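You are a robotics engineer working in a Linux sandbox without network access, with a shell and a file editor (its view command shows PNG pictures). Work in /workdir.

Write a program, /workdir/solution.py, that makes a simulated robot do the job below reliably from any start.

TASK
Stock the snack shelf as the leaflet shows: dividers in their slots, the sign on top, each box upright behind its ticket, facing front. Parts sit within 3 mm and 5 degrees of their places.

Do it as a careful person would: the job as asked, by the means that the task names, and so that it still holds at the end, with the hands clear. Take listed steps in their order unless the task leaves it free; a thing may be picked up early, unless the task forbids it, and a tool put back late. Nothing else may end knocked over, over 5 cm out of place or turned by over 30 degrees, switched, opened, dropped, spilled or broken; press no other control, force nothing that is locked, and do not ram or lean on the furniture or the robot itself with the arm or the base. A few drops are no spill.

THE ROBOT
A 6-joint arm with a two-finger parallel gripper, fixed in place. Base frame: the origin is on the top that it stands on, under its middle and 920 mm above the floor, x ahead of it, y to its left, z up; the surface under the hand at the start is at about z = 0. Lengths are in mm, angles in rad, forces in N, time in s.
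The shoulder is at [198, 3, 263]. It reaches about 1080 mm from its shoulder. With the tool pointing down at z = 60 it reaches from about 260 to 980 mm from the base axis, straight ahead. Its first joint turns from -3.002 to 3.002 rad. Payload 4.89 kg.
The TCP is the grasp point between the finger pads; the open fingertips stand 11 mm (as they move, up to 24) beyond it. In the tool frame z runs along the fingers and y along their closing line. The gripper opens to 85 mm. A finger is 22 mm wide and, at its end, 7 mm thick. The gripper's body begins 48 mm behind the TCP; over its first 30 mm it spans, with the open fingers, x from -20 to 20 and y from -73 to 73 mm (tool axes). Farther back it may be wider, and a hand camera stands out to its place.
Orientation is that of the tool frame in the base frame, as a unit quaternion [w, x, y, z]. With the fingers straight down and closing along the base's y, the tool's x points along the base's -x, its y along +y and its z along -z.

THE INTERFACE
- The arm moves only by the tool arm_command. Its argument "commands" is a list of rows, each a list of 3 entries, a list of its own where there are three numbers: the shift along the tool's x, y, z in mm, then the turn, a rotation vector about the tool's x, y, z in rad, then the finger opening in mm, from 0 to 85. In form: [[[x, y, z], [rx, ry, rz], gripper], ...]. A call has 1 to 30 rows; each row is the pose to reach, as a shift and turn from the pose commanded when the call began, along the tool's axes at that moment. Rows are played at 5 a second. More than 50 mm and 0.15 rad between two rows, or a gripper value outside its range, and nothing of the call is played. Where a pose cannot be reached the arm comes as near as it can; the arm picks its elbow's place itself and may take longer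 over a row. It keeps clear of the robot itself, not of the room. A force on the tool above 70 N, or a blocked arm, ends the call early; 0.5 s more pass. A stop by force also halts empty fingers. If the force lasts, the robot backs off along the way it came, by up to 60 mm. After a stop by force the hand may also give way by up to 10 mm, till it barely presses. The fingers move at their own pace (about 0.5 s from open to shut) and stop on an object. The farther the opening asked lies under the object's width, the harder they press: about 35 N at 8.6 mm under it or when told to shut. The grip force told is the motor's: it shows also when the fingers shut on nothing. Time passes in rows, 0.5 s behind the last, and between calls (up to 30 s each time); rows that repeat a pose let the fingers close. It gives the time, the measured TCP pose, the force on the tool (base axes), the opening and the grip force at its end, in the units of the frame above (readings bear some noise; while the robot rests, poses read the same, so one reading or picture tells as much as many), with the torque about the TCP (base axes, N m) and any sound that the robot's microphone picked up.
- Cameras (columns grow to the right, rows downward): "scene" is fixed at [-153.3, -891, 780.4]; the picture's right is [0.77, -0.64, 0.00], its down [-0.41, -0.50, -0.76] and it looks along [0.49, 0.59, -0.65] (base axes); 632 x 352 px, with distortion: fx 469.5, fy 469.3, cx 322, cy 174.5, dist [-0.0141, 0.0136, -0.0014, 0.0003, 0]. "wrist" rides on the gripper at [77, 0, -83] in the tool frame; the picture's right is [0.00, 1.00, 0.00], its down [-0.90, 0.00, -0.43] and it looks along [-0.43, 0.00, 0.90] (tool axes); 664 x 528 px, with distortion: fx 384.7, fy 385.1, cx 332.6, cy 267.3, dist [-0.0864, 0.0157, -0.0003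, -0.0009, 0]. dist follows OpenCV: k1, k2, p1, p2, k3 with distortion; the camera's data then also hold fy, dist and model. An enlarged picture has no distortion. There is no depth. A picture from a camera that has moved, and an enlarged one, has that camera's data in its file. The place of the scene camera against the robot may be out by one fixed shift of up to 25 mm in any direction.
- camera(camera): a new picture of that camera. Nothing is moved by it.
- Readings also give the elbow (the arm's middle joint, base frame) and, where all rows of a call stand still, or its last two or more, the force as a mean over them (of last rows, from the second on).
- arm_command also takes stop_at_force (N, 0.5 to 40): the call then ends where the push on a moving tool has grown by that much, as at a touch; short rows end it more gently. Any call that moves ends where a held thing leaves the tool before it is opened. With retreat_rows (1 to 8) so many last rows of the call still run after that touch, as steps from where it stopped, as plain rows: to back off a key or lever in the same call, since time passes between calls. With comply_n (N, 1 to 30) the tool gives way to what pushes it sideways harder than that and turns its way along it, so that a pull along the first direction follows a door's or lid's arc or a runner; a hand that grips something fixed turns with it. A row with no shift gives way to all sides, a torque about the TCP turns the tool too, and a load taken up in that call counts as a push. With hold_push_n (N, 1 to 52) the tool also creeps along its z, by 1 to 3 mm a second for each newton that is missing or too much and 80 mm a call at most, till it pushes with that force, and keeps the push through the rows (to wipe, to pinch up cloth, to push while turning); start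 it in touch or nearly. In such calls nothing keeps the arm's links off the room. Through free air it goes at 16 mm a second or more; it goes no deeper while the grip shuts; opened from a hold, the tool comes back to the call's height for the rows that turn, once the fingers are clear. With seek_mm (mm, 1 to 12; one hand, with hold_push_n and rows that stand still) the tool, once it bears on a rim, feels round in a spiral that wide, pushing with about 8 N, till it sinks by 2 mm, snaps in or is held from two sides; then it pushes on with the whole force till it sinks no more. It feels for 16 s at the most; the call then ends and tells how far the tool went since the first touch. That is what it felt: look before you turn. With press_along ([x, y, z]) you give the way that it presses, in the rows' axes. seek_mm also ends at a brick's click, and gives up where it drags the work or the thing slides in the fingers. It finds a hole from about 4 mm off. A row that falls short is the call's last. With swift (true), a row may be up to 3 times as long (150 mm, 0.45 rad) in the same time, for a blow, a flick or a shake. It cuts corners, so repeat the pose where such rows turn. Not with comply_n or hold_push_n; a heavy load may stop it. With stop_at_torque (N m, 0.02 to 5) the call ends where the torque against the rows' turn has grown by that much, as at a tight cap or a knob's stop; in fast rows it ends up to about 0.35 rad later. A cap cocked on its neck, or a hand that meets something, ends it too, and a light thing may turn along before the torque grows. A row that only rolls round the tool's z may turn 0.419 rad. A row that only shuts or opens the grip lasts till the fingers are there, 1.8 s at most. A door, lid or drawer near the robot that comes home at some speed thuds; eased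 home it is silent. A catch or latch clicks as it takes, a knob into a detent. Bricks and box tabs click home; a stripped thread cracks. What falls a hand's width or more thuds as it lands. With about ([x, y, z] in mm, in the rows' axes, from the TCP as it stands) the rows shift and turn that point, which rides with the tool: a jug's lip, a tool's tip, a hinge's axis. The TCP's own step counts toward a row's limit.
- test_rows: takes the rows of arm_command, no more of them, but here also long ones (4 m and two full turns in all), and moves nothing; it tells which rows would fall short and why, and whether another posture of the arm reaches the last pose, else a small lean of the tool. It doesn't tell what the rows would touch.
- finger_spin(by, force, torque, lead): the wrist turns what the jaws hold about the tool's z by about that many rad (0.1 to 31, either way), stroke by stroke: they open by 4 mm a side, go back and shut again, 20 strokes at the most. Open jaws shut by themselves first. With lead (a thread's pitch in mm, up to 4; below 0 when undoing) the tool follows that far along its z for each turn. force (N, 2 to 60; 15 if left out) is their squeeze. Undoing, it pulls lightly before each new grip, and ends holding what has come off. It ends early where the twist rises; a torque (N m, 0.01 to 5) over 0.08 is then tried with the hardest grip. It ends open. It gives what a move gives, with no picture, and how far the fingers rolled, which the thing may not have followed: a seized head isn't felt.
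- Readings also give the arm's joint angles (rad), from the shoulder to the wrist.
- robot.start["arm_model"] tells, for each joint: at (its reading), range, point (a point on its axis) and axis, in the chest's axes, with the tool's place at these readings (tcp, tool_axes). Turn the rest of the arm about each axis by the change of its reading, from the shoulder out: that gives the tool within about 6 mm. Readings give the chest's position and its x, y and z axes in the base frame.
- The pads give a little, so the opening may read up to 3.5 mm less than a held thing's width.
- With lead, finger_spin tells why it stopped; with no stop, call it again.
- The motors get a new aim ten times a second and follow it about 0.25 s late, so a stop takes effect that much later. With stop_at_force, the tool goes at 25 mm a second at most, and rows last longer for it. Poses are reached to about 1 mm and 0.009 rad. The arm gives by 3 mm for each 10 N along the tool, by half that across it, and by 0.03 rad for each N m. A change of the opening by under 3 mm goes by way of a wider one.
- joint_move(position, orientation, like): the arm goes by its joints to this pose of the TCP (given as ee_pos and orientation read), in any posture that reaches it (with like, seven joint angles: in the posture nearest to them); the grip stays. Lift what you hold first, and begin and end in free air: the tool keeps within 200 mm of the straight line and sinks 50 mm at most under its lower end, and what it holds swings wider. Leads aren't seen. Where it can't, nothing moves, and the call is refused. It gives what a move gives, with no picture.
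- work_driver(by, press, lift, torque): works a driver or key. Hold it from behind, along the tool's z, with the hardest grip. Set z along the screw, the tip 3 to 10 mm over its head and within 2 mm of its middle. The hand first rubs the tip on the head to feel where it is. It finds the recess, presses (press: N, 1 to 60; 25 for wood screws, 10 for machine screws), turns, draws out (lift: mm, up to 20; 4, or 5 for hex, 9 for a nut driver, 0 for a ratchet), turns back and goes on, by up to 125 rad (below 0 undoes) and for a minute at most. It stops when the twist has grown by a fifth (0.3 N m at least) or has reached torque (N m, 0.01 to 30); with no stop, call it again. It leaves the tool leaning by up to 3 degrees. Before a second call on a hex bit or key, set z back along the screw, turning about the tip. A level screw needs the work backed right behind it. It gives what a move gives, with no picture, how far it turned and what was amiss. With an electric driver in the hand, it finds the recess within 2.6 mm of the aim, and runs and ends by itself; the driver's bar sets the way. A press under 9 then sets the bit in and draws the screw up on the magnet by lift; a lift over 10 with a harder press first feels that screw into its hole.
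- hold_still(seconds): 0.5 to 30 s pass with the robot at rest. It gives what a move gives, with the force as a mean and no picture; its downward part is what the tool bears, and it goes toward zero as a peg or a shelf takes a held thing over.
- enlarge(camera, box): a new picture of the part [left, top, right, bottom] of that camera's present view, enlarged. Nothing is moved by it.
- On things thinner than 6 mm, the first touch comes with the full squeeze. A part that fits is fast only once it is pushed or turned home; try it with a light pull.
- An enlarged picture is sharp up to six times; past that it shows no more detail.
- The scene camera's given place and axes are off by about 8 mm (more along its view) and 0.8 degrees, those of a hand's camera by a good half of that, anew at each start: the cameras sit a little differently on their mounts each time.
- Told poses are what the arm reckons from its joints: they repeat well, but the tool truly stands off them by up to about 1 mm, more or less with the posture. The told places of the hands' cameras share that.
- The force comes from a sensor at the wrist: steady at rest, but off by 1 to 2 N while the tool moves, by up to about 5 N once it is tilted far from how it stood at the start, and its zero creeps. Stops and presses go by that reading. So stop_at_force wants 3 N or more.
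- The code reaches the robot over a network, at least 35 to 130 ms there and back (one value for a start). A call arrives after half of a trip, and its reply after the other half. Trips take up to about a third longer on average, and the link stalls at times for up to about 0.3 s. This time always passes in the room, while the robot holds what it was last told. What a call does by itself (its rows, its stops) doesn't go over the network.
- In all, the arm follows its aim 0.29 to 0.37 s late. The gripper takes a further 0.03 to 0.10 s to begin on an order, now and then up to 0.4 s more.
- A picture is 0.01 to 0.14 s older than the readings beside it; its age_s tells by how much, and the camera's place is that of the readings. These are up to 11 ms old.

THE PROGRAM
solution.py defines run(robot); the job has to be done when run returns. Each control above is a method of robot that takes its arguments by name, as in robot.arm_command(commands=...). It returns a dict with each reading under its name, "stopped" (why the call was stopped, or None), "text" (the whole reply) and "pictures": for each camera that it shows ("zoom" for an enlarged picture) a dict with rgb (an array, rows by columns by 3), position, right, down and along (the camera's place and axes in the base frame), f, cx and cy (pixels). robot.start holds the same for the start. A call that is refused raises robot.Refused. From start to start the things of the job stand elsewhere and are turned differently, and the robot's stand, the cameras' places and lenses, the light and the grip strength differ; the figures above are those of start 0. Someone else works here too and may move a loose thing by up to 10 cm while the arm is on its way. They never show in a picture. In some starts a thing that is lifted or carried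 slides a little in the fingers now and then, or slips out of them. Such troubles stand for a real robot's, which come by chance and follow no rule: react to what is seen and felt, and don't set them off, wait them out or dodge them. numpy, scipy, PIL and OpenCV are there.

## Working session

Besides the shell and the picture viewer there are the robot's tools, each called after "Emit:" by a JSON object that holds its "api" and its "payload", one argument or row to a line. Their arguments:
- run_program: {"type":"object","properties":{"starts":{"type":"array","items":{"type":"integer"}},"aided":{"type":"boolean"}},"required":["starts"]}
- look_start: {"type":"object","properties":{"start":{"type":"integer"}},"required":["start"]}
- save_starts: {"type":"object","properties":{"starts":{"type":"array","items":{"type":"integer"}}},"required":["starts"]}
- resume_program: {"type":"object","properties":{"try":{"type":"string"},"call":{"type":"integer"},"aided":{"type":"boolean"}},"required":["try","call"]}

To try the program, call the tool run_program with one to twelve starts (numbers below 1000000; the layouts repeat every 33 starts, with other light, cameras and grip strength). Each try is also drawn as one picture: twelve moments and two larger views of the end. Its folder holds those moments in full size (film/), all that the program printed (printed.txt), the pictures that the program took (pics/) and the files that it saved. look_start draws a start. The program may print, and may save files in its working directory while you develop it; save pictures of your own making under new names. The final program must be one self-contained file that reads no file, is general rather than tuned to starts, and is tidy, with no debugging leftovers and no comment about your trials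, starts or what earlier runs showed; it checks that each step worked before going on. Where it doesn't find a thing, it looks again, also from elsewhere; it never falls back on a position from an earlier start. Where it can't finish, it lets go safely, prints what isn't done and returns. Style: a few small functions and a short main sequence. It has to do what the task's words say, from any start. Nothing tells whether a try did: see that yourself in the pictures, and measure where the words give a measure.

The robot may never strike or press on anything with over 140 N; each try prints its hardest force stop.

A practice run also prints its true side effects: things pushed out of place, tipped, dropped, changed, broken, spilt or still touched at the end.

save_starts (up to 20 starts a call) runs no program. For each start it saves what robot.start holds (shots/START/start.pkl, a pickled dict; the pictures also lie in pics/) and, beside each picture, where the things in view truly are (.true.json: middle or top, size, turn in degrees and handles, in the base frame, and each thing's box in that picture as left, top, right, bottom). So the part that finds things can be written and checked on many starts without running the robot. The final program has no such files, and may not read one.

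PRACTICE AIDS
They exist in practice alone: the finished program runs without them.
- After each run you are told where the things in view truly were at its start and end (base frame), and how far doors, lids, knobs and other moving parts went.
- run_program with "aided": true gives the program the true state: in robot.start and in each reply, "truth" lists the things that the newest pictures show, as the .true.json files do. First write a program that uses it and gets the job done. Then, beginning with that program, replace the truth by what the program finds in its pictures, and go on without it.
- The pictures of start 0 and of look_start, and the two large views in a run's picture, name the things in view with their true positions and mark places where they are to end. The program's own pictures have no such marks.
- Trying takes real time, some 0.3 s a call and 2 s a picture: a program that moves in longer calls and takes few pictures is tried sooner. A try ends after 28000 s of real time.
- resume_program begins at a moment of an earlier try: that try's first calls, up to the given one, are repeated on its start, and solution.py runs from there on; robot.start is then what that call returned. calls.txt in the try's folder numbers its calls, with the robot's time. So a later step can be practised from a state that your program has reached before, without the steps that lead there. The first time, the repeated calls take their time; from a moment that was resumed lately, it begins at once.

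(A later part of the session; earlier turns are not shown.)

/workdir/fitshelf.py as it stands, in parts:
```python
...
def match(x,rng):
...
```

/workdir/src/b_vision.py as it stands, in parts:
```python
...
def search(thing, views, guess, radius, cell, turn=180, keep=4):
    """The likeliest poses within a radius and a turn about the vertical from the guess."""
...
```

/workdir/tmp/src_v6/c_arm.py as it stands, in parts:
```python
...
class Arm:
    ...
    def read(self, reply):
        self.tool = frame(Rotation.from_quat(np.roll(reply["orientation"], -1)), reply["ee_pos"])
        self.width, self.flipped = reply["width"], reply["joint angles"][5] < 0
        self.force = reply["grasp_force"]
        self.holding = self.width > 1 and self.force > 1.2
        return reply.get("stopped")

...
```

Emit:
{"api": "run_program", "payload": {
  "starts": [20,48,51,32,53,56,31,58],
  "aided": true
}}

```text
start 20: the program ran to its end; ended at 860 s after 517 calls; force stops 0; side effects: snack gummy broken; snack wafer broken; picture: runs/047_start20/film.png
truly, at the start (base frame, mm): stepped snack shelf middle [350.0, -32.0, 56.0], turned -88.0 degrees; gummy box middle [310.0, 428.0, 34.0], turned -98.0 degrees; shelf divider middle [297.0, 355.0, 30.0], turned -100.0 degrees; mint box middle [359.0, 292.0, 39.0], turned -99.0 degrees; shelf divider middle [292.0, 325.0, 30.0], turned -100.0 degrees; toffee box middle [416.0, 292.0, 37.0], turned -98.0 degrees; shelf divider middle [287.0, -407.0, 30.0], turned -94.0 degrees; fig roll box middle [362.0, -361.0, 41.0], turned -97.0 degrees; shelf divider middle [289.0, -377.0, 30.0], turned -94.0 degrees; almond box middle [354.0, -475.0, 38.0], turned -93.0 degrees; pretzel box middle [450.0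, 392.0, 54.0], turned -101.0 degrees; shelf divider middle [287.0, 296.0, 30.0], turned -100.0 degrees; wafer box middle [372.0, 417.0, 52.0], turned -60.0 degrees; shelf divider middle [282.0, 266.0, 30.0], turned -100.0 degrees; cocoa box middle [426.0, -480.0, 56.0], turned -92.0 degrees; shelf divider middle [291.0, -347.0, 30.0], turned -94.0 degrees
truly, at the end (base frame, mm): stepped snack shelf middle [350.0, -32.0, 56.0], turned -88.0 degrees; gummy box middle [544.0, 52.0, 30.0], turned 136.0 degrees; mint box middle [291.0, 61.0, 57.0], turned -87.0 degrees; toffee box middle [293.0, -18.0, 55.0], turned -88.0 degrees; fig roll box middle [298.0, -105.0, 59.0], turned -88.0 degrees; shelf divider middle [367.0, 73.0, 90.0], turned -88.0 degrees; almond box middle [300.0, -194.0, 56.0], turned -88.0 degrees; pretzel box middle [364.0, 121.0, 128.0], turned -88.0 degrees; wafer box middle [372.0, 417.0, 52.0], turned -61.0 degrees; cocoa box middle [370.0, -41.0, 130.0], turned -88.0 degrees; oat box middle [373.0, -113.0, 124.0], turned -88.0 degrees; cheese bite box middle [376.0, -188.0, 128.0], turned -88.0 degrees; header sign middle [419.0, -28.0, 159.0], turned -88.0 degrees; stock tray middle [389.0, 345.0, 14.0], turned -100.0 degrees; snack bar middle [150.0, 0.0, 11.0], turned -85.0 degrees; cookie box middle [806.0, 140.0, 407.0], turned -26.0 degrees
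wafers: the grasp missed
wafers: the grasp missed
wafers: the grasp missed
wafers: the grasp missed
gummies: the grasp missed
gummies: the grasp missed
gummies: the grasp missed
gummies: the grasp missed
Not done: ['wafers', 'gummies']

start 48: the program ran to its end; ended at 1033 s after 696 calls; force stops 0; side effects: snack gummy broken; snack wafer broken; picture: runs/047_start48/film.png
truly, at the start (base frame, mm): stepped snack shelf middle [350.0, -30.0, 56.0], turned -92.0 degrees; gummy box middle [316.0, 382.0, 34.0], turned 77.0 degrees; shelf divider middle [313.0, 322.0, 30.0], turned -87.0 degrees; mint box middle [387.0, 275.0, 39.0], turned -86.0 degrees; shelf divider middle [314.0, 292.0, 30.0], turned -87.0 degrees; toffee box middle [459.0, 279.0, 37.0], turned -85.0 degrees; shelf divider middle [271.0, -406.0, 30.0], turned -91.0 degrees; fig roll box middle [344.0, -356.0, 41.0], turned -94.0 degrees; shelf divider middle [271.0, -376.0, 30.0], turned -91.0 degrees; almond box middle [342.0, -470.0, 38.0], turned -90.0 degrees; pretzel box middle [453.0, 393.0, 54.0], turned -88.0 degrees; shelf divider middle [316.0, 262.0, 30.0], turned -87.0 degrees; wafer box middle [381.0, 389.0, 52.0], turned -90.0 degrees; shelf divider middle [317.0, 232.0, 30.0], turned -87.0 degrees; cocoa box middle [414.0, -471.0, 56.0], turned -89.0 degrees; shelf divider middle [272.0, -346.0, 30.0], turned -91.0 degrees
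truly, at the end (base frame, mm): stepped snack shelf middle [350.0, -30.0, 56.0], turned -92.0 degrees; gummy box middle [315.0, 140.0, 44.0], turned -92.0 degrees; shelf divider middle [300.0, 109.0, 34.0], turned -92.0 degrees; mint box middle [299.0, 67.0, 57.0], turned -92.0 degrees; toffee box middle [296.0, -15.0, 55.0], turned -92.0 degrees; fig roll box middle [292.0, -101.0, 59.0], turned -92.0 degrees; shelf divider middle [372.0, -2.0, 90.0], turned -92.0 degrees; almond box middle [289.0, -188.0, 56.0], turned -92.0 degrees; pretzel box middle [377.0, 121.0, 128.0], turned -92.0 degrees; wafer box middle [381.0, 388.0, 52.0], turned -90.0 degrees; cocoa box middle [370.0, -41.0, 130.0], turned -92.0 degrees; oat box middle [369.0, -112.0, 124.0], turned -92.0 degrees; cheese bite box middle [365.0, -188.0, 128.0], turned -92.0 degrees; header sign middle [420.0, -33.0, 159.0], turned -92.0 degrees; camera power brick middle [195.0, 535.0, 15.0], turned -90.0 degrees
wafers: the grasp missed
wafers: the grasp missed
wafers: the grasp missed
wafers: the grasp missed
gummies: it left the fingers
gummies: it was not found
gummies: it was not found
gummies: it was not found
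Not done: ['wafers', 'gummies']

start 51: the program ran to its end; ended at 783 s after 482 calls; force stops 0; side effects: none; picture: runs/047_start51/film.png
truly, at the start (base frame, mm): stepped snack shelf middle [345.0, 35.0, 56.0], turned -86.0 degrees; gummy box middle [284.0, 455.0, 34.0], turned -79.0 degrees; shelf divider middle [296.0, 382.0, 30.0], turned -81.0 degrees; mint box middle [375.0, 343.0, 39.0], turned -80.0 degrees; shelf divider middle [301.0, 353.0, 30.0], turned -81.0 degrees; toffee box middle [444.0, 339.0, 37.0], turned -120.0 degrees; shelf divider middle [284.0, -308.0, 30.0], turned -94.0 degrees; fig roll box middle [373.0, -256.0, 41.0], turned 99.0 degrees; shelf divider middle [286.0, -278.0, 30.0], turned -94.0 degrees; almond box middle [351.0, -376.0, 38.0], turned -93.0 degrees; pretzel box middle [428.0, 467.0, 54.0], turned -82.0 degrees; shelf divider middle [306.0, 323.0, 30.0], turned -81.0 degrees; wafer box middle [357.0, 456.0, 52.0], turned -84.0 degrees; shelf divider middle [311.0, 293.0, 30.0], turned -81.0 degrees; cocoa box middle [422.0, -381.0, 56.0], turned -92.0 degrees; shelf divider middle [288.0, -248.0, 30.0], turned -94.0 degrees
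truly, at the end (base frame, mm): stepped snack shelf middle [345.0, 36.0, 56.0], turned -86.0 degrees; gummy box middle [277.0, 199.0, 52.0], turned -85.0 degrees; shelf divider middle [300.0, -88.0, 34.0], turned -86.0 degrees; mint box middle [284.0, 128.0, 57.0], turned -86.0 degrees; toffee box middle [290.0, 45.0, 55.0], turned -86.0 degrees; shelf divider middle [374.0, -76.0, 90.0], turned 94.0 degrees; fig roll box middle [296.0, -38.0, 59.0], turned -86.0 degrees; shelf divider middle [370.0, -13.0, 90.0], turned -86.0 degrees; almond box middle [303.0, -128.0, 56.0], turned -86.0 degrees; pretzel box middle [355.0, 189.0, 128.0], turned -86.0 degrees; wafer box middle [361.0, 104.0, 126.0], turned -85.0 degrees; cocoa box middle [367.0, 26.0, 130.0], turned -86.0 degrees; oat box middle [373.0, -44.0, 124.0], turned -86.0 degrees; cheese bite box middle [377.0, -119.0, 128.0], turned -86.0 degrees; header sign middle [416.0, 42.0, 159.0], turned -86.0 degrees; can of tuna middle [167.0, -145.0, 19.0], turned -90.0 degrees
Not done: []

start 32: the program ran to its end; ended at 767 s after 447 calls; force stops 0; side effects: none; picture: runs/047_start32/film.png
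truly, at the start (base frame, mm): stepped snack shelf middle [363.0, -24.0, 56.0], turned -92.0 degrees; gummy box middle [286.0, 436.0, 34.0], turned -90.0 degrees; shelf divider middle [283.0, 362.0, 30.0], turned -92.0 degrees; mint box middle [353.0, 308.0, 39.0], turned -91.0 degrees; shelf divider middle [282.0, 332.0, 30.0], turned -92.0 degrees; shelf divider middle [295.0, -423.0, 30.0], turned -91.0 degrees; fig roll box middle [367.0, -372.0, 41.0], turned -94.0 degrees; shelf divider middle [295.0, -393.0, 30.0], turned -91.0 degrees; almond box middle [366.0, -486.0, 38.0], turned -90.0 degrees; pretzel box middle [430.0, 419.0, 54.0], turned -93.0 degrees; shelf divider middle [280.0, 303.0, 30.0], turned -92.0 degrees; wafer box middle [358.0, 422.0, 52.0], turned -95.0 degrees; shelf divider middle [279.0, 273.0, 30.0], turned -92.0 degrees; cocoa box middle [438.0, -487.0, 56.0], turned -89.0 degrees; shelf divider middle [295.0, -363.0, 30.0], turned -91.0 degrees; oat box middle [294.0, -497.0, 50.0], turned -89.0 degrees
truly, at the end (base frame, mm): stepped snack shelf middle [363.0, -24.0, 56.0], turned -92.0 degrees; gummy box middle [314.0, 148.0, 52.0], turned -92.0 degrees; shelf divider middle [303.0, -142.0, 34.0], turned 88.0 degrees; mint box middle [312.0, 73.0, 57.0], turned -92.0 degrees; shelf divider middle [381.0, -76.0, 90.0], turned -92.0 degrees; toffee box middle [309.0, -6.0, 55.0], turned -93.0 degrees; shelf divider middle [384.0, 4.0, 90.0], turned -92.0 degrees; fig roll box middle [305.0, -94.0, 59.0], turned -92.0 degrees; almond box middle [301.0, -181.0, 56.0], turned -93.0 degrees; pretzel box middle [389.0, 128.0, 128.0], turned -92.0 degrees; shelf divider middle [310.0, 29.0, 34.0], turned -92.0 degrees; wafer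 box middle [386.0, 41.0, 126.0], turned -92.0 degrees; shelf divider middle [307.0, -46.0, 34.0], turned -92.0 degrees; cocoa box middle [383.0, -38.0, 130.0], turned -92.0 degrees; oat box middle [381.0, -106.0, 124.0], turned -92.0 degrees; shelf divider middle [378.0, -139.0, 90.0], turned -92.0 degrees
Not done: []

start 53: the program ran to its end; ended at 749 s after 451 calls; force stops 0; side effects: none; picture: runs/047_start53/film.png
truly, at the start (base frame, mm): stepped snack shelf middle [350.0, -32.0, 56.0], turned -88.0 degrees; gummy box middle [310.0, 428.0, 34.0], turned -98.0 degrees; shelf divider middle [297.0, 355.0, 30.0], turned -100.0 degrees; mint box middle [359.0, 292.0, 39.0], turned -99.0 degrees; shelf divider middle [292.0, 325.0, 30.0], turned -100.0 degrees; toffee box middle [416.0, 292.0, 37.0], turned -98.0 degrees; shelf divider middle [287.0, -407.0, 30.0], turned -94.0 degrees; fig roll box middle [362.0, -361.0, 41.0], turned -97.0 degrees; shelf divider middle [289.0, -377.0, 30.0], turned -94.0 degrees; almond box middle [354.0, -475.0, 38.0], turned -93.0 degrees; pretzel box middle [450.0, 392.0, 54.0], turned -101.0 degrees; shelf divider middle [287.0, 296.0, 30.0], turned -100.0 degrees; wafer box middle [372.0, 417.0, 52.0], turned -60.0 degrees; shelf divider middle [282.0, 266.0, 30.0], turned -100.0 degrees; cocoa box middle [426.0, -480.0, 56.0], turned -92.0 degrees; shelf divider middle [291.0, -347.0, 30.0], turned -94.0 degrees
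truly, at the end (base frame, mm): stepped snack shelf middle [350.0, -32.0, 56.0], turned -88.0 degrees; gummy box middle [287.0, 135.0, 52.0], turned -88.0 degrees; mint box middle [292.0, 61.0, 57.0], turned -88.0 degrees; toffee box middle [295.0, -19.0, 55.0], turned -88.0 degrees; fig roll box middle [298.0, -105.0, 59.0], turned -88.0 degrees; almond box middle [301.0, -193.0, 56.0], turned -88.0 degrees; pretzel box middle [364.0, 122.0, 128.0], turned -88.0 degrees; wafer box middle [367.0, 35.0, 126.0], turned -88.0 degrees; shelf divider middle [296.0, -57.0, 34.0], turned -88.0 degrees; cocoa box middle [370.0, -42.0, 130.0], turned -88.0 degrees; shelf divider middle [374.0, -145.0, 90.0], turned -88.0 degrees; oat box middle [374.0, -112.0, 124.0], turned -88.0 degrees; shelf divider middle [372.0, -82.0, 90.0], turned -88.0 degrees; cheese bite box middle [376.0, -188.0, 128.0], turned -88.0 degrees; header sign middle [418.0, -29.0, 159.0], turned -88.0 degrees; can of tuna middle [167.0, -195.0, 19.0], turned -90.0 degrees
Not done: []

start 56: the program ran to its end; ended at 740 s after 454 calls; force stops 0; side effects: none; picture: runs/047_start56/film.png
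truly, at the start (base frame, mm): stepped snack shelf middle [377.0, -14.0, 56.0], turned -89.0 degrees; gummy box middle [285.0, 419.0, 34.0], turned -93.0 degrees; shelf divider middle [278.0, 346.0, 30.0], turned -95.0 degrees; mint box middle [345.0, 288.0, 39.0], turned -94.0 degrees; shelf divider middle [275.0, 316.0, 30.0], turned -95.0 degrees; shelf divider middle [274.0, -365.0, 30.0], turned -87.0 degrees; fig roll box middle [343.0, -311.0, 41.0], turned -90.0 degrees; shelf divider middle [272.0, -335.0, 30.0], turned -87.0 degrees; almond box middle [348.0, -425.0, 38.0], turned -86.0 degrees; pretzel box middle [444.0, 386.0, 54.0], turned -90.0 degrees; shelf divider middle [272.0, 286.0, 30.0], turned -95.0 degrees; wafer box middle [363.0, 411.0, 52.0], turned -131.0 degrees; shelf divider middle [269.0, 256.0, 30.0], turned -95.0 degrees; cocoa box middle [420.0, -422.0, 56.0], turned -85.0 degrees; shelf divider middle [271.0, -305.0, 30.0], turned -87.0 degrees; oat box middle [286.0, -455.0, 50.0], turned -8.0 degrees
truly, at the end (base frame, mm): stepped snack shelf middle [377.0, -14.0, 56.0], turned -89.0 degrees; gummy box middle [318.0, 153.0, 52.0], turned -88.0 degrees; shelf divider middle [325.0, -136.0, 34.0], turned 91.0 degrees; mint box middle [320.0, 78.0, 57.0], turned -89.0 degrees; toffee box middle [323.0, -2.0, 55.0], turned -89.0 degrees; shelf divider middle [321.0, 36.0, 34.0], turned -89.0 degrees; fig roll box middle [323.0, -88.0, 59.0], turned -88.0 degrees; shelf divider middle [395.0, 90.0, 90.0], turned -89.0 degrees; almond box middle [325.0, -175.0, 56.0], turned -89.0 degrees; pretzel box middle [395.0, 138.0, 128.0], turned -89.0 degrees; shelf divider middle [401.0, -128.0, 90.0], turned -88.0 degrees; wafer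 box middle [398.0, 53.0, 126.0], turned -89.0 degrees; cocoa box middle [398.0, -25.0, 130.0], turned -89.0 degrees; oat box middle [401.0, -94.0, 124.0], turned -88.0 degrees; shelf divider middle [399.0, -64.0, 90.0], turned -89.0 degrees; cheese bite box middle [402.0, -170.0, 128.0], turned -88.0 degrees
Not done: []

start 31: the program ran to its end; ended at 750 s after 450 calls; force stops 0; side effects: none; picture: runs/047_start31/film.png
truly, at the start (base frame, mm): stepped snack shelf middle [378.0, 37.0, 56.0], turned -90.0 degrees; gummy box middle [263.0, 482.0, 34.0], turned -97.0 degrees; shelf divider middle [251.0, 409.0, 30.0], turned -99.0 degrees; mint box middle [314.0, 347.0, 39.0], turned -98.0 degrees; shelf divider middle [246.0, 379.0, 30.0], turned -99.0 degrees; toffee box middle [385.0, 335.0, 37.0], turned -97.0 degrees; shelf divider middle [275.0, -366.0, 30.0], turned -89.0 degrees; fig roll box middle [347.0, -314.0, 41.0], turned -92.0 degrees; shelf divider middle [275.0, -336.0, 30.0], turned -89.0 degrees; almond box middle [348.0, -428.0, 38.0], turned -88.0 degrees; pretzel box middle [403.0, 448.0, 54.0], turned -100.0 degrees; shelf divider middle [242.0, 349.0, 30.0], turned -99.0 degrees; wafer box middle [332.0, 459.0, 52.0], turned -102.0 degrees; shelf divider middle [237.0, 320.0, 30.0], turned -99.0 degrees; cocoa box middle [420.0, -427.0, 56.0], turned -87.0 degrees; shelf divider middle [275.0, -306.0, 30.0], turned -89.0 degrees
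truly, at the end (base frame, mm): stepped snack shelf middle [378.0, 37.0, 56.0], turned -90.0 degrees; gummy box middle [322.0, 206.0, 52.0], turned -90.0 degrees; mint box middle [322.0, 132.0, 57.0], turned -90.0 degrees; shelf divider middle [398.0, 141.0, 90.0], turned -90.0 degrees; fig roll box middle [323.0, -35.0, 59.0], turned -90.0 degrees; shelf divider middle [398.0, 66.0, 90.0], turned -90.0 degrees; almond box middle [322.0, -122.0, 56.0], turned -90.0 degrees; pretzel box middle [398.0, 190.0, 128.0], turned -90.0 degrees; shelf divider middle [399.0, -14.0, 90.0], turned -90.0 degrees; wafer box middle [399.0, 104.0, 126.0], turned -90.0 degrees; shelf divider middle [323.0, 175.0, 34.0], turned -90.0 degrees; cocoa box middle [398.0, 26.0, 130.0], turned -90.0 degrees; shelf divider middle [398.0, -77.0, 90.0], turned -90.0 degrees; oat box middle [398.0, -45.0, 124.0], turned -90.0 degrees; cheese bite box middle [397.0, -120.0, 128.0], turned -90.0 degrees; header sign middle [446.0, 37.0, 159.0], turned -90.0 degrees
Not done: []

start 58: the program ran to its end; ended at 1159 s after 763 calls; force stops 0; side effects: snack gummy broken; snack fig broken; picture: runs/047_start58/film.png
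truly, at the start (base frame, mm): stepped snack shelf middle [322.0, -167.0, 56.0], turned -89.0 degrees; gummy box middle [299.0, 257.0, 34.0], turned -148.0 degrees; shelf divider middle [302.0, 206.0, 30.0], turned -96.0 degrees; mint box middle [368.0, 147.0, 39.0], turned -95.0 degrees; shelf divider middle [299.0, 176.0, 30.0], turned -96.0 degrees; toffee box middle [440.0, 140.0, 37.0], turned -94.0 degrees; shelf divider middle [282.0, -542.0, 30.0], turned -92.0 degrees; fig roll box middle [356.0, -494.0, 41.0], turned -95.0 degrees; shelf divider middle [283.0, -512.0, 30.0], turned -92.0 degrees; almond box middle [351.0, -608.0, 38.0], turned -91.0 degrees; pretzel box middle [466.0, 234.0, 54.0], turned -104.0 degrees; shelf divider middle [296.0, 146.0, 30.0], turned -96.0 degrees; wafer box middle [380.0, 261.0, 52.0], turned -99.0 degrees; shelf divider middle [292.0, 116.0, 30.0], turned -96.0 degrees; cocoa box middle [423.0, -611.0, 56.0], turned -90.0 degrees; shelf divider middle [284.0, -482.0, 30.0], turned -92.0 degrees
truly, at the end (base frame, mm): stepped snack shelf middle [322.0, -167.0, 56.0], turned -89.0 degrees; shelf divider middle [267.0, -191.0, 34.0], turned 91.0 degrees; mint box middle [266.0, -73.0, 57.0], turned -90.0 degrees; toffee box middle [266.0, -154.0, 55.0], turned -89.0 degrees; shelf divider middle [268.0, -288.0, 34.0], turned -90.0 degrees; fig roll box middle [364.0, -495.0, 41.0], turned -92.0 degrees; shelf divider middle [343.0, -281.0, 90.0], turned -90.0 degrees; almond box middle [268.0, -328.0, 56.0], turned -90.0 degrees; pretzel box middle [340.0, -16.0, 128.0], turned -90.0 degrees; wafer box middle [341.0, -102.0, 126.0], turned -89.0 degrees; cheese bite box middle [343.0, -326.0, 128.0], turned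 -90.0 degrees; stock tray middle [348.0, -552.0, 8.0], turned -92.0 degrees; snack shelf leaflet middle [579.0, -546.0, 133.0], turned -90.0 degrees; sponge middle [170.0, -495.0, 16.0]; shortbread box middle [183.0, -675.0, 38.0], turned -87.0 degrees; can of tuna middle [167.0, -345.0, 19.0], turned -90.0 degrees
gummies: the grasp missed
gummies: the grasp missed
fig rolls: the grasp missed
fig rolls: the grasp missed
gummies: the grasp missed
gummies: the grasp missed
fig rolls: the grasp missed
fig rolls: the grasp missed
Not done: ['gummies', 'fig rolls']
```

```bash
cd /workdir; for r in 20 48 58 51 32 53 56 31; do echo "## $r full: $(grep -m1 SQUEEZE runs/047_start$r/log.txt)"; python3 - <<EOF
import re
L=open('runs/047_start$r/log.txt').read().split('\n');name='';seen={}
for i,l in enumerate(L):
    if l.startswith('== '): name=re.match(r'== (.*?) (\(|None)',l).group(1)
    if 'SQUEEZE' in l and 'div' not in name and name!='sign':
        seen[name]=seen.get(name,0)+1
        if seen[name]>1: continue
        prev=[x for x in L[max(0,i-9):i] if ' n=3 ' in x and ' w ' in x]
        j=i-1;P=[]
        while 'n=3' in L[j] or 'err' in L[j]:
            if 'n=3' in L[j]: P.append(re.search(r' w (\S+ \S+)',L[j]).group(1)+('!' if 'left' in L[j] else ''))
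            j-=1
        print('  ',name[:4],l.split()[1],P[::-1],end=';')
print()
EOF
done
```

```text
## 20 full:    SQUEEZE 0.0 3.9 36.9
   pret 25.8 ['28.3 12.7'];   wafe 26.8 ['28.3 0.1!', '42.4 0.0', '27.3 0.0'];   coco 25.8 ['28.3 12.8'];   oats 25.8 ['28.3 11.2'];   chee 25.8 ['29.6 19.5'];   gumm 22.0 ['23.9 6.7'];   mint 25.8 ['28.3 13.0'];   toff 25.8 ['28.3 10.8'];   fig  22.0 ['23.7 6.7'];   almo 25.8 ['28.3 10.9'];
## 48 full:    SQUEEZE 27.0 34.5 39.0
   pret 25.8 ['28.5 12.3'];   wafe 26.8 ['28.5 0.0!', '42.3 0.0', '26.4 0.1'];   coco 25.8 ['28.5 14.1'];   oats 25.8 ['28.5 12.6'];   chee 25.8 ['29.7 18.9'];   gumm 20.6 ['23.1 3.6!', '35.7 0.0', '20.7 1.4!'];   mint 25.8 ['28.5 12.9'];   toff 25.8 ['28.5 13.7'];   fig  22.0 ['23.7 7.0'];   almo 25.8 ['28.5 12.6'];
## 58 full:    SQUEEZE 0.0 3.9 19.4
   pret 25.8 ['28.3 9.6'];   wafe 28.1 ['29.7 2.8'];   coco 25.8 ['28.3 9.1'];   oats 25.8 ['28.3 9.5'];   chee 25.8 ['29.7 12.0'];   gumm 20.6 ['22.1 0.1!', '36.1 0.2', '21.2 2.2'];   mint 25.8 ['28.3 8.9'];   toff 25.8 ['28.3 9.5'];   fig  20.6 ['23.2 2.6!', '36.1 0.1', '21.2 0.8!'];   almo 25.8 ['28.3 7.5'];
## 51 full:    SQUEEZE 0.0 4.0 38.6
   pret 25.8 ['28.4 10.0'];   wafe 28.1 ['29.6 4.3'];   coco 25.8 ['28.4 9.0'];   oats 25.8 ['28.4 8.7'];   chee 25.8 ['29.6 16.4'];   gumm 22.0 ['24.0 6.8'];   mint 25.8 ['28.4 9.3'];   toff 25.8 ['28.4 8.5'];   fig  22.0 ['24.0 7.2'];   almo 25.8 ['28.4 9.8'];
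## 32 full:    SQUEEZE 0.0 4.0 32.0
   pret 25.8 ['28.8 7.4'];   wafe 28.1 ['29.5 4.4'];   coco 25.8 ['28.8 7.1'];   oats 25.8 ['28.4 9.3'];   chee 25.8 ['29.5 11.7'];   gumm 22.0 ['24.5 6.0'];   mint 25.8 ['28.8 8.4'];   toff 25.8 ['28.8 7.8'];   fig  22.0 ['24.5 6.4'];   almo 25.8 ['28.8 7.9'];
## 53 full:    SQUEEZE 0.0 4.0 31.9
   pret 25.8 ['28.3 10.9'];   wafe 28.1 ['29.6 5.1'];   coco 25.8 ['28.3 11.7'];   oats 25.8 ['28.3 11.1'];   chee 25.8 ['29.6 16.3'];   gumm 22.0 ['23.9 7.0'];   mint 25.8 ['28.3 10.2'];   toff 25.8 ['28.3 10.9'];   fig  22.0 ['23.9 6.5'];   almo 25.8 ['28.3 10.1'];
## 56 full:    SQUEEZE 0.0 4.0 21.6
   pret 25.8 ['28.4 9.0'];   wafe 28.1 ['29.6 3.6'];   coco 25.8 ['28.4 10.2'];   oats 25.8 ['28.4 9.0'];   chee 25.8 ['29.6 12.2'];   gumm 22.0 ['24.4 6.5'];   mint 25.8 ['28.4 8.9'];   toff 25.8 ['28.4 8.9'];   fig  22.0 ['24.4 6.6'];   almo 25.8 ['28.4 8.9'];
## 31 full:    SQUEEZE 0.0 3.9 18.4
   pret 25.8 ['28.8 7.5'];   wafe 28.1 ['29.7 2.1'];   coco 25.8 ['28.8 8.1'];   oats 25.8 ['28.3 8.7'];   chee 25.8 ['29.7 11.9'];   gumm 22.0 ['24.4 6.7'];   mint 25.8 ['28.8 7.5'];   toff 25.8 ['28.3 8.5'];   fig  22.0 ['24.4 7.0'];   almo 25.8 ['28.8 7.1'];
```

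```bash
cd /workdir; cat g2.py | head -40; tail -5 runs/047_start20/calls.txt; head -3 runs/047_start20/calls.txt; cat mkprobe.py
```

```text
import re,glob,sys
for key in ('fig','gumm','waf'):
  print('=====',key)
  for r in sorted(glob.glob('runs/*/log.txt')):
    L=open(r).read().split('\n');name='';seq=[];smax=0
    for l in L:
        m=re.match(r'== (.*?) (\(|None)',l)
        if m: name=m.group(1)
        m=re.search(r'#\d+ arm_c n=(\d+) t=(\d+) .* F \[(.*?)\] w ([\d.]+) ([\d.]+)',l)
        if m:
            w,f=float(m.group(4)),float(m.group(5))
            if w<5: smax=max(smax,f)
            if name.startswith(key) and w<31: seq.append('%.1f/%.1f'%(w,f)+('(z%s)'%m.group(3).split(',')[2].strip() if not seq else ''))
    if seq: print(r[5:-8].replace('start','').ljust(7),'S%.0f'%smax,*seq[:7])
513 849.9 s arm_command
514 854.9 s arm_command
515 856.4 s arm_command
516 858.0 s arm_command
517 860.0 s arm_command
1 0.1 s test_rows
2 2.7 s arm_command
3 2.8 s camera
import sys
open('solution.py','w').write('''import time
def run(robot):
    def g(w, n=3):
        r = robot.arm_command(commands=[[[0, 0, 0], [0, 0, 0], x] for x in (w if type(w) is list else [w] * n)])
        print(w, "%.2f" % (r["clock"] - robot.start["clock"]), r["width"], r["grasp_force"], r["contact_force"], (r["stopped"] or "")[:18], end=" | ")
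    '''+sys.argv[1]+'\n')
```

```bash
cd /workdir; for r in 017_start3 018_start0 020_start0 022_start15 023_start15; do echo "## $r"; grep -n -A14 "def grip\|def squeeze" runs/$r/solution.py | cut -d- -f2- | grep -v '^$' | head -24; grep -n "pinch\|\.grip(" runs/$r/solution.py | head -12; done 2>&1 | cut -c1-150 | head -120
```

```text
## 017_start3
596:    def grip(self, opening):
        self.opening = float(opening)
        self.follow([self.tool] * 2)
    def feel_in(self):
        """Press down and feel round for the opening that the held part has missed."""
        self.read(self.robot.arm_command(commands=self.rows([self.tool] * 10), hold_push_n=8,
                                         seek_mm=4, press_along=(-self.tool[2, :3]).tolist()))
    def flip_wrist(self):
        angles = np.insert(joints(self.tool, not self.flipped), 2, 0)
        quaternion = np.roll(Rotation.from_matrix(self.tool[:3, :3]).as_quat(), 1)
        self.read(self.robot.joint_move(position=self.tool[:3, 3].tolist(),
                                        orientation=quaternion.tolist(), like=angles.tolist()))
859:        arm.grip(part.squeeze)
907:        arm.grip(part.size[1] + 10)
922:            arm.grip(min(max(arm.width + 10, 18), 85) if arm.opening < arm.width - 1 else arm.opening)
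## 018_start0
598:    def grip(self, opening):
        self.opening = float(opening)
        self.follow([self.tool] * 2)
    def feel_in(self):
        """Press down and feel round for the opening that the held part has missed."""
        self.read(self.robot.arm_command(commands=self.rows([self.tool] * 10), hold_push_n=8,
                                         seek_mm=4, press_along=(-self.tool[2, :3]).tolist()))
    def flip_wrist(self):
        angles = np.insert(joints(self.tool, not self.flipped), 2, 0)
        quaternion = np.roll(Rotation.from_matrix(self.tool[:3, :3]).as_quat(), 1)
        self.read(self.robot.joint_move(position=self.tool[:3, 3].tolist(),
                                        orientation=quaternion.tolist(), like=angles.tolist()))
861:        arm.grip(part.squeeze)
909:        arm.grip(part.size[1] + 10)
924:            arm.grip(min(max(arm.width + 10, 18), 85) if arm.opening < arm.width - 1 else arm.opening)
## 020_start0
620:    def grip(self, opening):
        self.opening = opening
        self.follow([self.tool] * 2)
    def held_fast(self, way):
        """Whether the load resists a small move sideways, as it does in a socket."""
        start = raised(self.tool, 1.5)
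        self.move(start)
        stopped = self.follow(line(start, pose(*5 * way) @ start, self.flipped, 0.7), stop_at_force=4)
        self.move(start)
        return bool(stopped) and self.holding
    def feel_in(self):
        """Press down and feel round for the opening that the held part has missed."""
        self.read(self.robot.arm_command(commands=self.rows([self.tool] * 10), hold_push_n=8,
121:# label, how far the fingers may pinch the box without crushing it).
147:    pinch: float = 9                              # how far the fingers close in on it
187:def make_box(name, width, height, hue, saturation, side, pinch, x, y, floor):
200:                 place=pose(x, y, floor + height), pinch=pinch, depth=40)
929:        arm.grip(max(plan.span - part.pinch, 0))
981:        arm.grip(self.opening(part, self.span, arm.tool, 10))
1015:            arm.grip(min(arm.width + 10, 85))
## 022_start15
622:    def grip(self, opening):
        self.opening = opening
        self.follow([self.tool] * 2)
    def held_fast(self, way):
        """Whether the load resists a small move sideways, as it does in a socket."""
        start = raised(self.tool, 1.5)
        self.move(start)
        stopped = self.follow(line(start, pose(*5 * way) @ start, self.flipped, 0.7), stop_at_force=4)
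        self.move(start)
        return bool(stopped) and self.holding
    def feel_in(self):
        """Press down and feel round for the opening that the held part has missed."""
        self.read(self.robot.arm_command(commands=self.rows([self.tool] * 10), hold_push_n=8,
121:# label, how far the fingers may pinch the box without crushing it).
147:    pinch: float = 9                              # how far the fingers close in on it
187:def make_box(name, width, height, hue, saturation, side, pinch, x, y, floor):
200:                 place=pose(x, y, floor + height), pinch=pinch, depth=40)
935:        arm.grip(max(plan.span - part.pinch, 0))
988:        arm.grip(self.opening(part, self.span, arm.tool, 10))
1022:            arm.grip(min(arm.width + 10, 85))
## 023_start15
677:    def grip(self, opening):
        self.opening = min(opening, 85)
        self.follow([self.tool] * 2)
681:    def squeeze(self, span, force):
        """Close in on a part, farther each time, until the pads press it with about that force."""
        pinch = force / 5
        while True:
            self.grip(max(span - pinch, 0))
            if self.force > 0.8 * force or pinch >= 9:
                return
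            pinch = min(pinch * force / max(self.force, force / 2), 9)
    def held_fast(self, way):
        """Whether the load resists a small move sideways, as it does in a socket."""
        start = raised(self.tool, 1.5)
        self.move(start)
        stopped = self.follow(line(start, pose(*5 * way) @ start, self.flipped, 0.7), stop_at_force=4)
        self.move(start)
683:        pinch = force / 5
685:            self.grip(max(span - pinch, 0))
686:            if self.force > 0.8 * force or pinch >= 9:
688:            pinch = min(pinch * force / max(self.force, force / 2), 9)
1059:            arm.grip(max(wide, arm.width + 4))
1119:        arm.grip(self.opening(part, self.span, arm.tool, 10))
1160:            arm.grip(self.span + 10)
1287:        self.grip(job.span + 5); self.grip(was)
```

```bash
cd /workdir; python3 g2.py | cut -c1-110 | grep -v "^0[34][2-6]\|^01[0-6]\|^00" | head -170
```

```text
===== fig
017_3   S29 24.8/5.7(z2.7) 24.8/5.5 24.8/5.7 24.8/5.4 24.8/5.6
017_6   S26 24.9/5.1(z1.0) 24.9/5.2 24.9/5.3 24.9/5.2 24.9/5.0
018_0   S32 24.8/5.6(z2.0) 24.8/5.7 24.8/5.6 24.8/5.2 24.8/5.3 24.8/5.9
018_13  S23 25.2/4.4(z2.4) 25.2/4.6 25.2/4.3 25.2/4.7 25.2/4.9 25.2/4.3 25.2/4.7
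018_25  S36 24.4/5.9(z2.2) 24.4/6.4 24.4/6.0 24.4/6.1 24.4/5.8
020_0   S32 24.8/5.0(z2.0) 25.2/5.3 24.8/6.1
020_1   S24 25.2/4.7(z0.2) 25.2/4.4 25.2/4.5
020_12  S21 25.1/5.0(z3.0) 25.7/4.2 25.7/4.0
020_25  S37 24.4/5.8(z2.5) 25.2/6.0 24.8/5.4
022_1   S24 25.2/5.0(z1.9) 25.2/4.8 25.2/4.7 25.2/5.4 25.2/4.8
022_15  S22 25.2/4.9(z1.7) 25.2/4.7 25.2/4.7 25.2/5.2 25.2/5.0
022_16  S17 25.3/4.6(z2.4) 25.3/4.3 25.3/5.1 25.3/4.8 25.3/5.0 25.3/4.5 25.3/4.6
022_17  S19 24.8/4.8(z0.7) 24.8/4.8 24.8/5.5 24.8/5.6 24.8/5.4
022_18  S24 25.3/5.1(z1.1) 24.9/4.6 25.3/5.0 25.3/5.3 25.3/5.4 25.3/5.0
022_19  S22 25.2/5.3(z1.2) 25.2/5.0 25.2/4.6 25.2/4.8 25.2/5.1 25.2/5.2 25.2/4.8
022_20  S38 23.1/0.0(z-0.8) 23.1/0.0 23.1/0.3 23.1/0.0 23.1/0.1 23.1/0.0
022_21  S36 24.4/6.1(z2.2) 24.4/6.0 24.4/5.8 24.4/5.4 24.4/5.5 24.4/5.2 24.4/6.0
023_1   S24 29.1/0.4(z0.0) 29.1/0.4 27.2/1.5 24.4/6.4 24.4/5.7 24.4/5.3 24.4/5.5
023_15  S22 29.5/1.3(z1.3) 29.3/0.3 27.1/2.2 25.2/4.7 25.2/5.1 25.2/4.7 25.2/4.8
023_16  S17 29.7/0.6(z-0.3) 28.8/1.2 26.9/1.8 24.4/5.1 24.4/5.1 24.4/5.0 24.4/5.7
023_18  S24 29.6/0.7(z-0.1) 28.3/0.6 26.4/2.4 24.9/5.3 24.9/5.0 24.9/5.6 24.9/5.4
023_19  S22 29.5/0.3(z0.3) 28.8/1.3 26.6/2.6 24.8/4.9 24.8/5.0 24.8/4.7 24.8/4.8
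023_20  S37 29.1/0.4(z0.5) 28.9/0.4 26.5/0.0 23.1/2.5 21.6/5.7 29.1/0.0 28.1/0.0
023_22  S38 29.3/1.5(z1.5) 28.3/0.0 26.4/1.3 23.6/4.6 23.6/4.6 23.6/4.4 23.6/4.0
023_23  S22 29.6/0.3(z1.3) 28.9/0.7 26.9/2.1 24.5/6.8 24.5/5.9 24.5/6.4 24.5/6.1
024_11  S30 25.2/4.3(z3.3) 25.2/0.2 24.5/0.1 24.5/0.2 24.5/0.2 24.5/0.1
024_9   S23 25.6/3.5(z1.4) 25.6/3.4 25.6/3.5 25.6/3.8 24.4/0.2 25.6/3.7 25.6/3.3
031_31  S19 25.5/3.6(z1.6) 25.5/3.5 25.5/3.5 25.5/3.5 25.5/3.6
031_32  S33 24.8/0.0(z-0.4) 25.2/0.1 25.2/0.0 25.2/0.0
031_35  S30 25.7/3.6(z1.0) 25.7/3.8 25.7/3.6 25.7/3.9 25.7/3.5
031_48  S37 23.7/6.5(z2.6) 23.1/6.5 23.1/6.2 23.1/6.3 23.1/6.0
031_51  S40 26.0/3.1(z2.3) 26.0/3.2 26.0/2.6 26.0/3.5 26.0/3.3 26.0/3.0
031_53  S33 25.3/4.1(z3.7) 25.3/4.4 25.3/4.3 25.3/4.1 25.3/4.3
031_55  S30 25.2/4.4(z2.8) 25.2/4.3 25.2/4.0 25.2/3.8 25.2/3.8
031_56  S23 24.0/0.1(z1.7) 24.4/0.9 24.8/0.3 23.2/2.3 23.2/1.4 23.2/1.7 23.2/2.0
047_20  S38 23.7/6.7(z0.7) 23.7/6.0 23.7/6.2 23.7/6.4 23.7/6.1
047_31  S19 24.4/7.0(z0.8) 24.4/6.8 24.4/7.0 24.4/7.3 24.4/6.5
047_32  S33 24.5/6.4(z1.2) 24.5/5.7 24.5/6.1 24.5/5.6 24.5/6.6
047_48  S37 23.7/7.0(z2.5) 23.7/6.3 23.7/6.2 23.7/6.1 23.7/5.9
047_51  S40 24.0/7.2(z1.3) 24.0/6.3 24.0/6.5 24.0/6.6 24.0/6.3 24.0/6.3
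047_53  S33 23.9/6.5(z1.9) 23.9/6.3 23.9/5.7 23.9/6.1 23.9/6.7
047_56  S23 24.4/6.6(z3.5) 24.4/6.7 24.4/6.3 24.4/6.6 24.4/6.4
047_58  S20 23.2/2.6(z-0.1) 21.2/0.8 22.3/0.6 22.3/0.5 22.8/1.0
===== gumm
017_3   S29 23.7/7.0(z1.2) 23.7/7.1 23.7/7.1 23.7/7.1 23.7/7.0
017_6   S26 23.9/6.3(z3.0) 23.9/6.3 23.9/5.9 23.9/6.0 23.9/6.0
018_0   S32 24.0/5.6(z0.6) 24.0/5.0 24.0/5.6 24.0/6.0 24.0/5.4
018_1   S24 24.4/6.8(z0.1) 24.4/6.7 24.4/7.0 24.4/6.2 24.4/6.6
018_12  S21 24.8/5.7(z0.7) 24.8/5.4 24.8/5.5 24.8/5.5 24.8/5.2
018_13  S23 24.9/6.2(z1.9) 24.9/6.0 24.9/5.9 24.9/5.8 24.9/5.8
018_25  S36 24.1/7.1(z2.0) 24.1/6.5 24.1/6.4 24.1/6.2 24.1/5.9
018_7   S37 24.1/6.6(z0.7) 24.1/6.7 24.1/6.4 24.1/6.7 24.1/7.0
020_0   S32 24.0/5.8(z1.0) 24.0/5.9 24.0/5.6
020_1   S24 24.8/5.6(z1.5) 24.8/6.0 24.8/5.9
020_12  S21 24.8/5.7(z0.3) 24.8/5.7 24.8/5.6
020_25  S37 24.1/6.9(z1.6) 24.1/6.7 24.1/6.7
022_1   S24 24.8/6.1(z1.3) 24.8/5.6 24.8/5.9 24.8/5.3 24.8/6.3
022_15  S22 24.7/5.7(z1.7) 24.7/5.1 24.7/5.6 24.7/5.6 24.7/5.1 24.7/5.2
022_16  S17 24.4/6.4(z-0.2) 24.4/6.4 24.4/6.5 24.4/6.0 24.4/6.9
022_17  S19 24.5/7.0(z3.3) 24.5/6.4 24.5/6.0 24.5/6.4 24.5/6.2
022_18  S24 24.9/6.0(z0.5) 24.9/5.9 24.9/5.3 24.9/6.0 24.9/5.8
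022_19  S22 24.5/6.5(z0.8) 24.5/6.6 24.5/6.9 24.5/6.1 24.5/6.6
022_20  S38 28.3/0.9(z-1.9) 28.1/0.1 23.1/0.1
022_21  S36 23.9/6.4(z0.5) 23.9/6.5 23.9/6.4 23.9/6.9 23.9/6.7
023_1   S24 29.6/1.0(z0.3) 28.1/0.0 26.0/2.4 24.0/4.8 24.0/4.8 24.0/4.5 24.0/5.0
023_15  S22 29.5/1.0(z1.3) 28.8/1.1 26.9/2.0 24.0/6.2 24.0/5.5 24.0/5.3 24.0/5.6
023_16  S17 29.9/1.1(z-0.5) 27.6/1.1 27.1/1.6 24.4/4.7 24.4/5.6 24.4/5.8 24.4/5.4
023_18  S24 29.6/0.5(z-0.1) 28.3/1.5 26.4/2.0 23.9/6.3 23.9/6.6 23.9/6.2 23.9/6.1
023_19  S22 29.9/0.6(z0.7) 27.7/1.1 28.4/0.0 23.8/3.5 22.7/5.7 22.7/5.2 22.7/6.0
023_20  S37 29.1/0.4(z-0.1) 28.1/0.9 26.0/3.3 24.7/5.9 24.7/5.4 24.7/5.8 24.7/5.6
023_22  S38 29.6/0.7(z1.0) 28.3/0.0 24.9/2.1 23.2/5.6 23.2/5.7 23.2/5.7 23.2/5.5
023_23  S22 29.9/1.1(z0.2) 27.5/0.9 26.9/1.0 23.1/1.0 21.8/3.0 29.2/0.1 28.6/0.1
024_9   S23 25.6/3.6(z0.4) 25.6/3.5 25.6/3.5 23.6/0.0 25.2/4.8 25.2/4.5 25.2/4.4
031_31  S19 24.4/2.2(z0.4) 24.4/1.7 24.4/1.3 24.4/1.6 24.4/1.2
031_32  S33 25.6/4.0(z-0.4) 25.6/4.3 25.6/3.6 25.6/4.3 25.6/4.1
031_35  S30 25.7/3.6(z0.8) 25.7/4.0 25.7/3.2 25.7/3.5 25.7/4.0 25.7/3.4
031_51  S40 25.6/3.5(z0.9) 25.6/3.3 25.6/3.1 25.6/3.5 25.6/3.4
031_53  S33 24.9/0.1(z1.0) 25.3/0.9 25.3/0.5 25.3/0.1
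031_55  S30 25.5/4.1(z0.1) 25.5/4.4 25.5/4.0 25.5/3.6 25.5/4.1
031_56  S23 25.6/4.2(z1.6) 25.6/3.5 25.6/3.5 25.6/3.9 25.6/3.4
047_20  S38 23.9/6.7(z-1.0) 23.9/6.7 23.9/6.8 23.9/6.4 23.9/6.6 23.9/6.5 22.4/0.0
047_31  S19 24.4/6.7(z0.9) 24.4/7.1 24.4/6.6 24.4/7.5 24.4/6.6
047_32  S33 24.5/6.0(z-0.6) 24.5/6.3 24.5/6.0 24.5/5.9 24.5/6.9
047_48  S37 23.1/3.6(z1.3) 20.7/1.4 20.7/0.3 20.7/1.3 20.7/1.1
047_51  S40 24.0/6.8(z1.5) 23.2/6.7 23.2/5.8 23.2/6.4 23.2/6.8
047_53  S33 23.9/7.0(z1.2) 23.9/6.1 23.9/6.1 23.9/6.8 23.9/6.8
047_56  S23 24.4/6.5(z3.8) 24.4/6.5 24.4/6.3 24.4/5.7 24.4/5.8
047_58  S20 22.1/0.1(z0.3) 21.2/2.2 21.2/2.6 21.2/2.1 21.2/2.3 21.2/2.6 21.6/1.5
===== waf
017_3   S29 29.6/4.9(z0.5) 29.6/5.5 29.6/4.6 29.6/5.2 29.6/4.4 29.6/4.9
017_6   S26 29.6/4.3(z0.4) 29.6/4.4 29.6/3.8 29.6/4.6 29.6/4.4 29.6/4.2
018_0   S32 29.6/4.8(z1.3) 29.6/4.5 29.6/4.5 29.6/5.3 29.6/4.8 29.6/4.6 29.6/4.6
018_1   S24 29.6/3.8(z0.7) 29.6/3.2 29.6/3.8 29.6/3.5 29.6/3.4 29.6/3.4
018_12  S21 29.4/3.6(z0.6) 29.4/3.0 29.4/3.0 29.4/2.2 29.4/3.2
018_13  S23 29.6/3.6(z1.5) 29.6/3.7 29.6/3.0 29.6/3.3 29.6/3.0 29.6/3.4
018_25  S36 29.6/5.1(z1.0) 29.6/5.3 29.6/5.5 29.6/5.2 29.6/4.6 29.6/4.7
018_7   S37 29.7/5.1(z0.3) 29.7/5.1 29.7/5.0 29.7/5.0 29.7/4.8 29.7/5.2
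020_0   S32 29.6/4.2(z0.6) 29.6/4.6 29.6/4.5 29.6/4.6 29.6/5.0 29.6/4.6 29.6/4.8
020_12  S21 29.4/2.9(z-0.7) 29.4/2.6 29.4/2.9 29.4/2.8 29.4/2.3 29.4/2.7
020_25  S37 29.6/4.4(z0.6) 29.6/4.5 29.6/4.7 29.6/5.1 29.6/5.4 29.6/5.4
022_1   S24 29.6/3.5(z0.2) 29.6/3.5 29.6/3.6 29.6/3.1 29.6/3.3
022_15  S22 29.5/2.6(z1.0) 29.5/2.8 29.5/3.3 29.5/2.9 29.5/3.0
022_16  S17 29.7/2.6(z-1.0) 29.7/2.9 29.7/2.3 29.7/3.3 29.7/2.6 29.7/2.8
022_17  S19 29.5/3.1(z-0.1) 29.5/2.9 29.5/3.5 29.5/2.9 29.5/3.2 29.5/2.6
022_18  S24 29.6/2.7(z1.2) 29.6/4.1 29.6/3.3 29.6/3.0 29.6/3.9
022_19  S22 29.5/3.3(z0.3) 29.5/3.4 29.5/3.9 29.5/3.3 29.5/3.5
022_20  S38 28.1/0.9(z-0.8) 28.1/1.2 28.1/1.4 28.1/1.0 28.3/1.5 28.3/1.1
022_21  S36 29.6/5.7(z0.4) 29.6/5.5 29.6/5.5 29.1/6.0 29.1/5.6
023_1   S24 29.6/2.3(z-0.2) 29.6/1.5 29.6/4.5 29.6/4.8 29.6/4.7 29.6/5.0 29.6/4.3
023_15  S22 30.0/0.3(z1.1) 28.3/0.0 27.6/0.1 26.9/5.2 26.9/5.6 26.9/4.9 26.9/5.7
023_16  S17 29.7/1.5(z-0.2) 29.7/0.8 29.7/4.9 29.7/4.6 29.7/4.5 29.7/4.8 29.7/4.6
023_18  S24 30.0/0.3(z0.4) 28.9/0.0 27.6/0.1 25.6/2.0 24.9/12.2 24.9/11.8 24.9/11.9
023_19  S22 29.9/1.4(z-0.2) 29.9/1.2 29.2/5.4 29.2/6.0 29.2/5.6 29.2/6.0 29.2/5.9
023_20  S37 29.9/0.6(z-0.2) 28.9/1.7 27.6/2.4 28.9/0.1 22.9/0.3 22.4/4.1 22.4/4.5
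023_22  S38 29.6/1.3(z1.0) 29.6/1.9 27.6/1.6 27.2/8.4 27.2/8.2 27.2/8.4 27.2/8.8
023_23  S22 29.9/0.9(z1.1) 27.5/0.1 25.8/2.8 25.8/2.5 25.8/3.1 25.8/3.0 25.8/2.7
031_31  S19 29.7/3.9(z0.9) 29.7/3.4 29.7/3.6 29.7/3.9 29.7/3.1
031_32  S33 29.5/4.0(z-0.2) 29.5/3.7 29.5/3.2 29.5/3.2 29.5/3.1
031_35  S30 29.6/3.8(z0.2) 29.6/2.6 28.5/0.0 29.6/3.4 29.6/2.8 29.6/3.9 29.6/3.2
031_48  S37 27.9/0.1(z-0.2) 28.8/0.0 28.8/0.1 28.8/0.0
031_51  S40 29.6/3.7(z1.0) 29.6/3.6 29.6/3.3 29.6/3.3 29.6/3.6
031_53  S33 29.6/4.4(z1.6) 29.6/3.7 29.6/4.3 29.6/4.2 29.6/4.2
031_55  S30 29.7/4.1(z1.4) 29.7/3.8 29.7/4.0 29.7/3.5 29.7/3.7
031_56  S23 29.6/4.1(z1.0) 29.6/4.0 29.6/3.7 29.6/3.5 29.6/3.6
047_20  S38 28.3/0.1(z-0.4) 27.3/0.0 28.3/0.0 28.1/0.6 28.1/0.4
047_31  S19 29.7/2.1(z0.8) 29.7/3.1 29.7/3.1 29.7/2.7 29.7/2.9
047_32  S33 29.5/4.4(z0.3) 29.5/3.5 29.5/3.7 29.5/3.1 29.5/3.6
047_48  S37 28.5/0.0(z-0.4) 26.4/0.1 28.5/0.0 27.9/0.6 27.9/0.0
047_51  S40 29.6/4.3(z0.7) 29.6/5.4 29.6/4.9 29.6/5.2 29.6/4.5
047_53  S33 29.6/5.1(z1.3) 29.6/4.6 29.6/4.1 29.6/4.3 29.6/5.0
047_56  S23 29.6/3.6(z1.3) 29.6/3.9 29.6/3.6 29.6/3.4 29.6/3.0
047_58  S20 29.7/2.8(z0.7) 29.7/3.2 29.7/3.1 29.7/3.0 29.7/2.8
```

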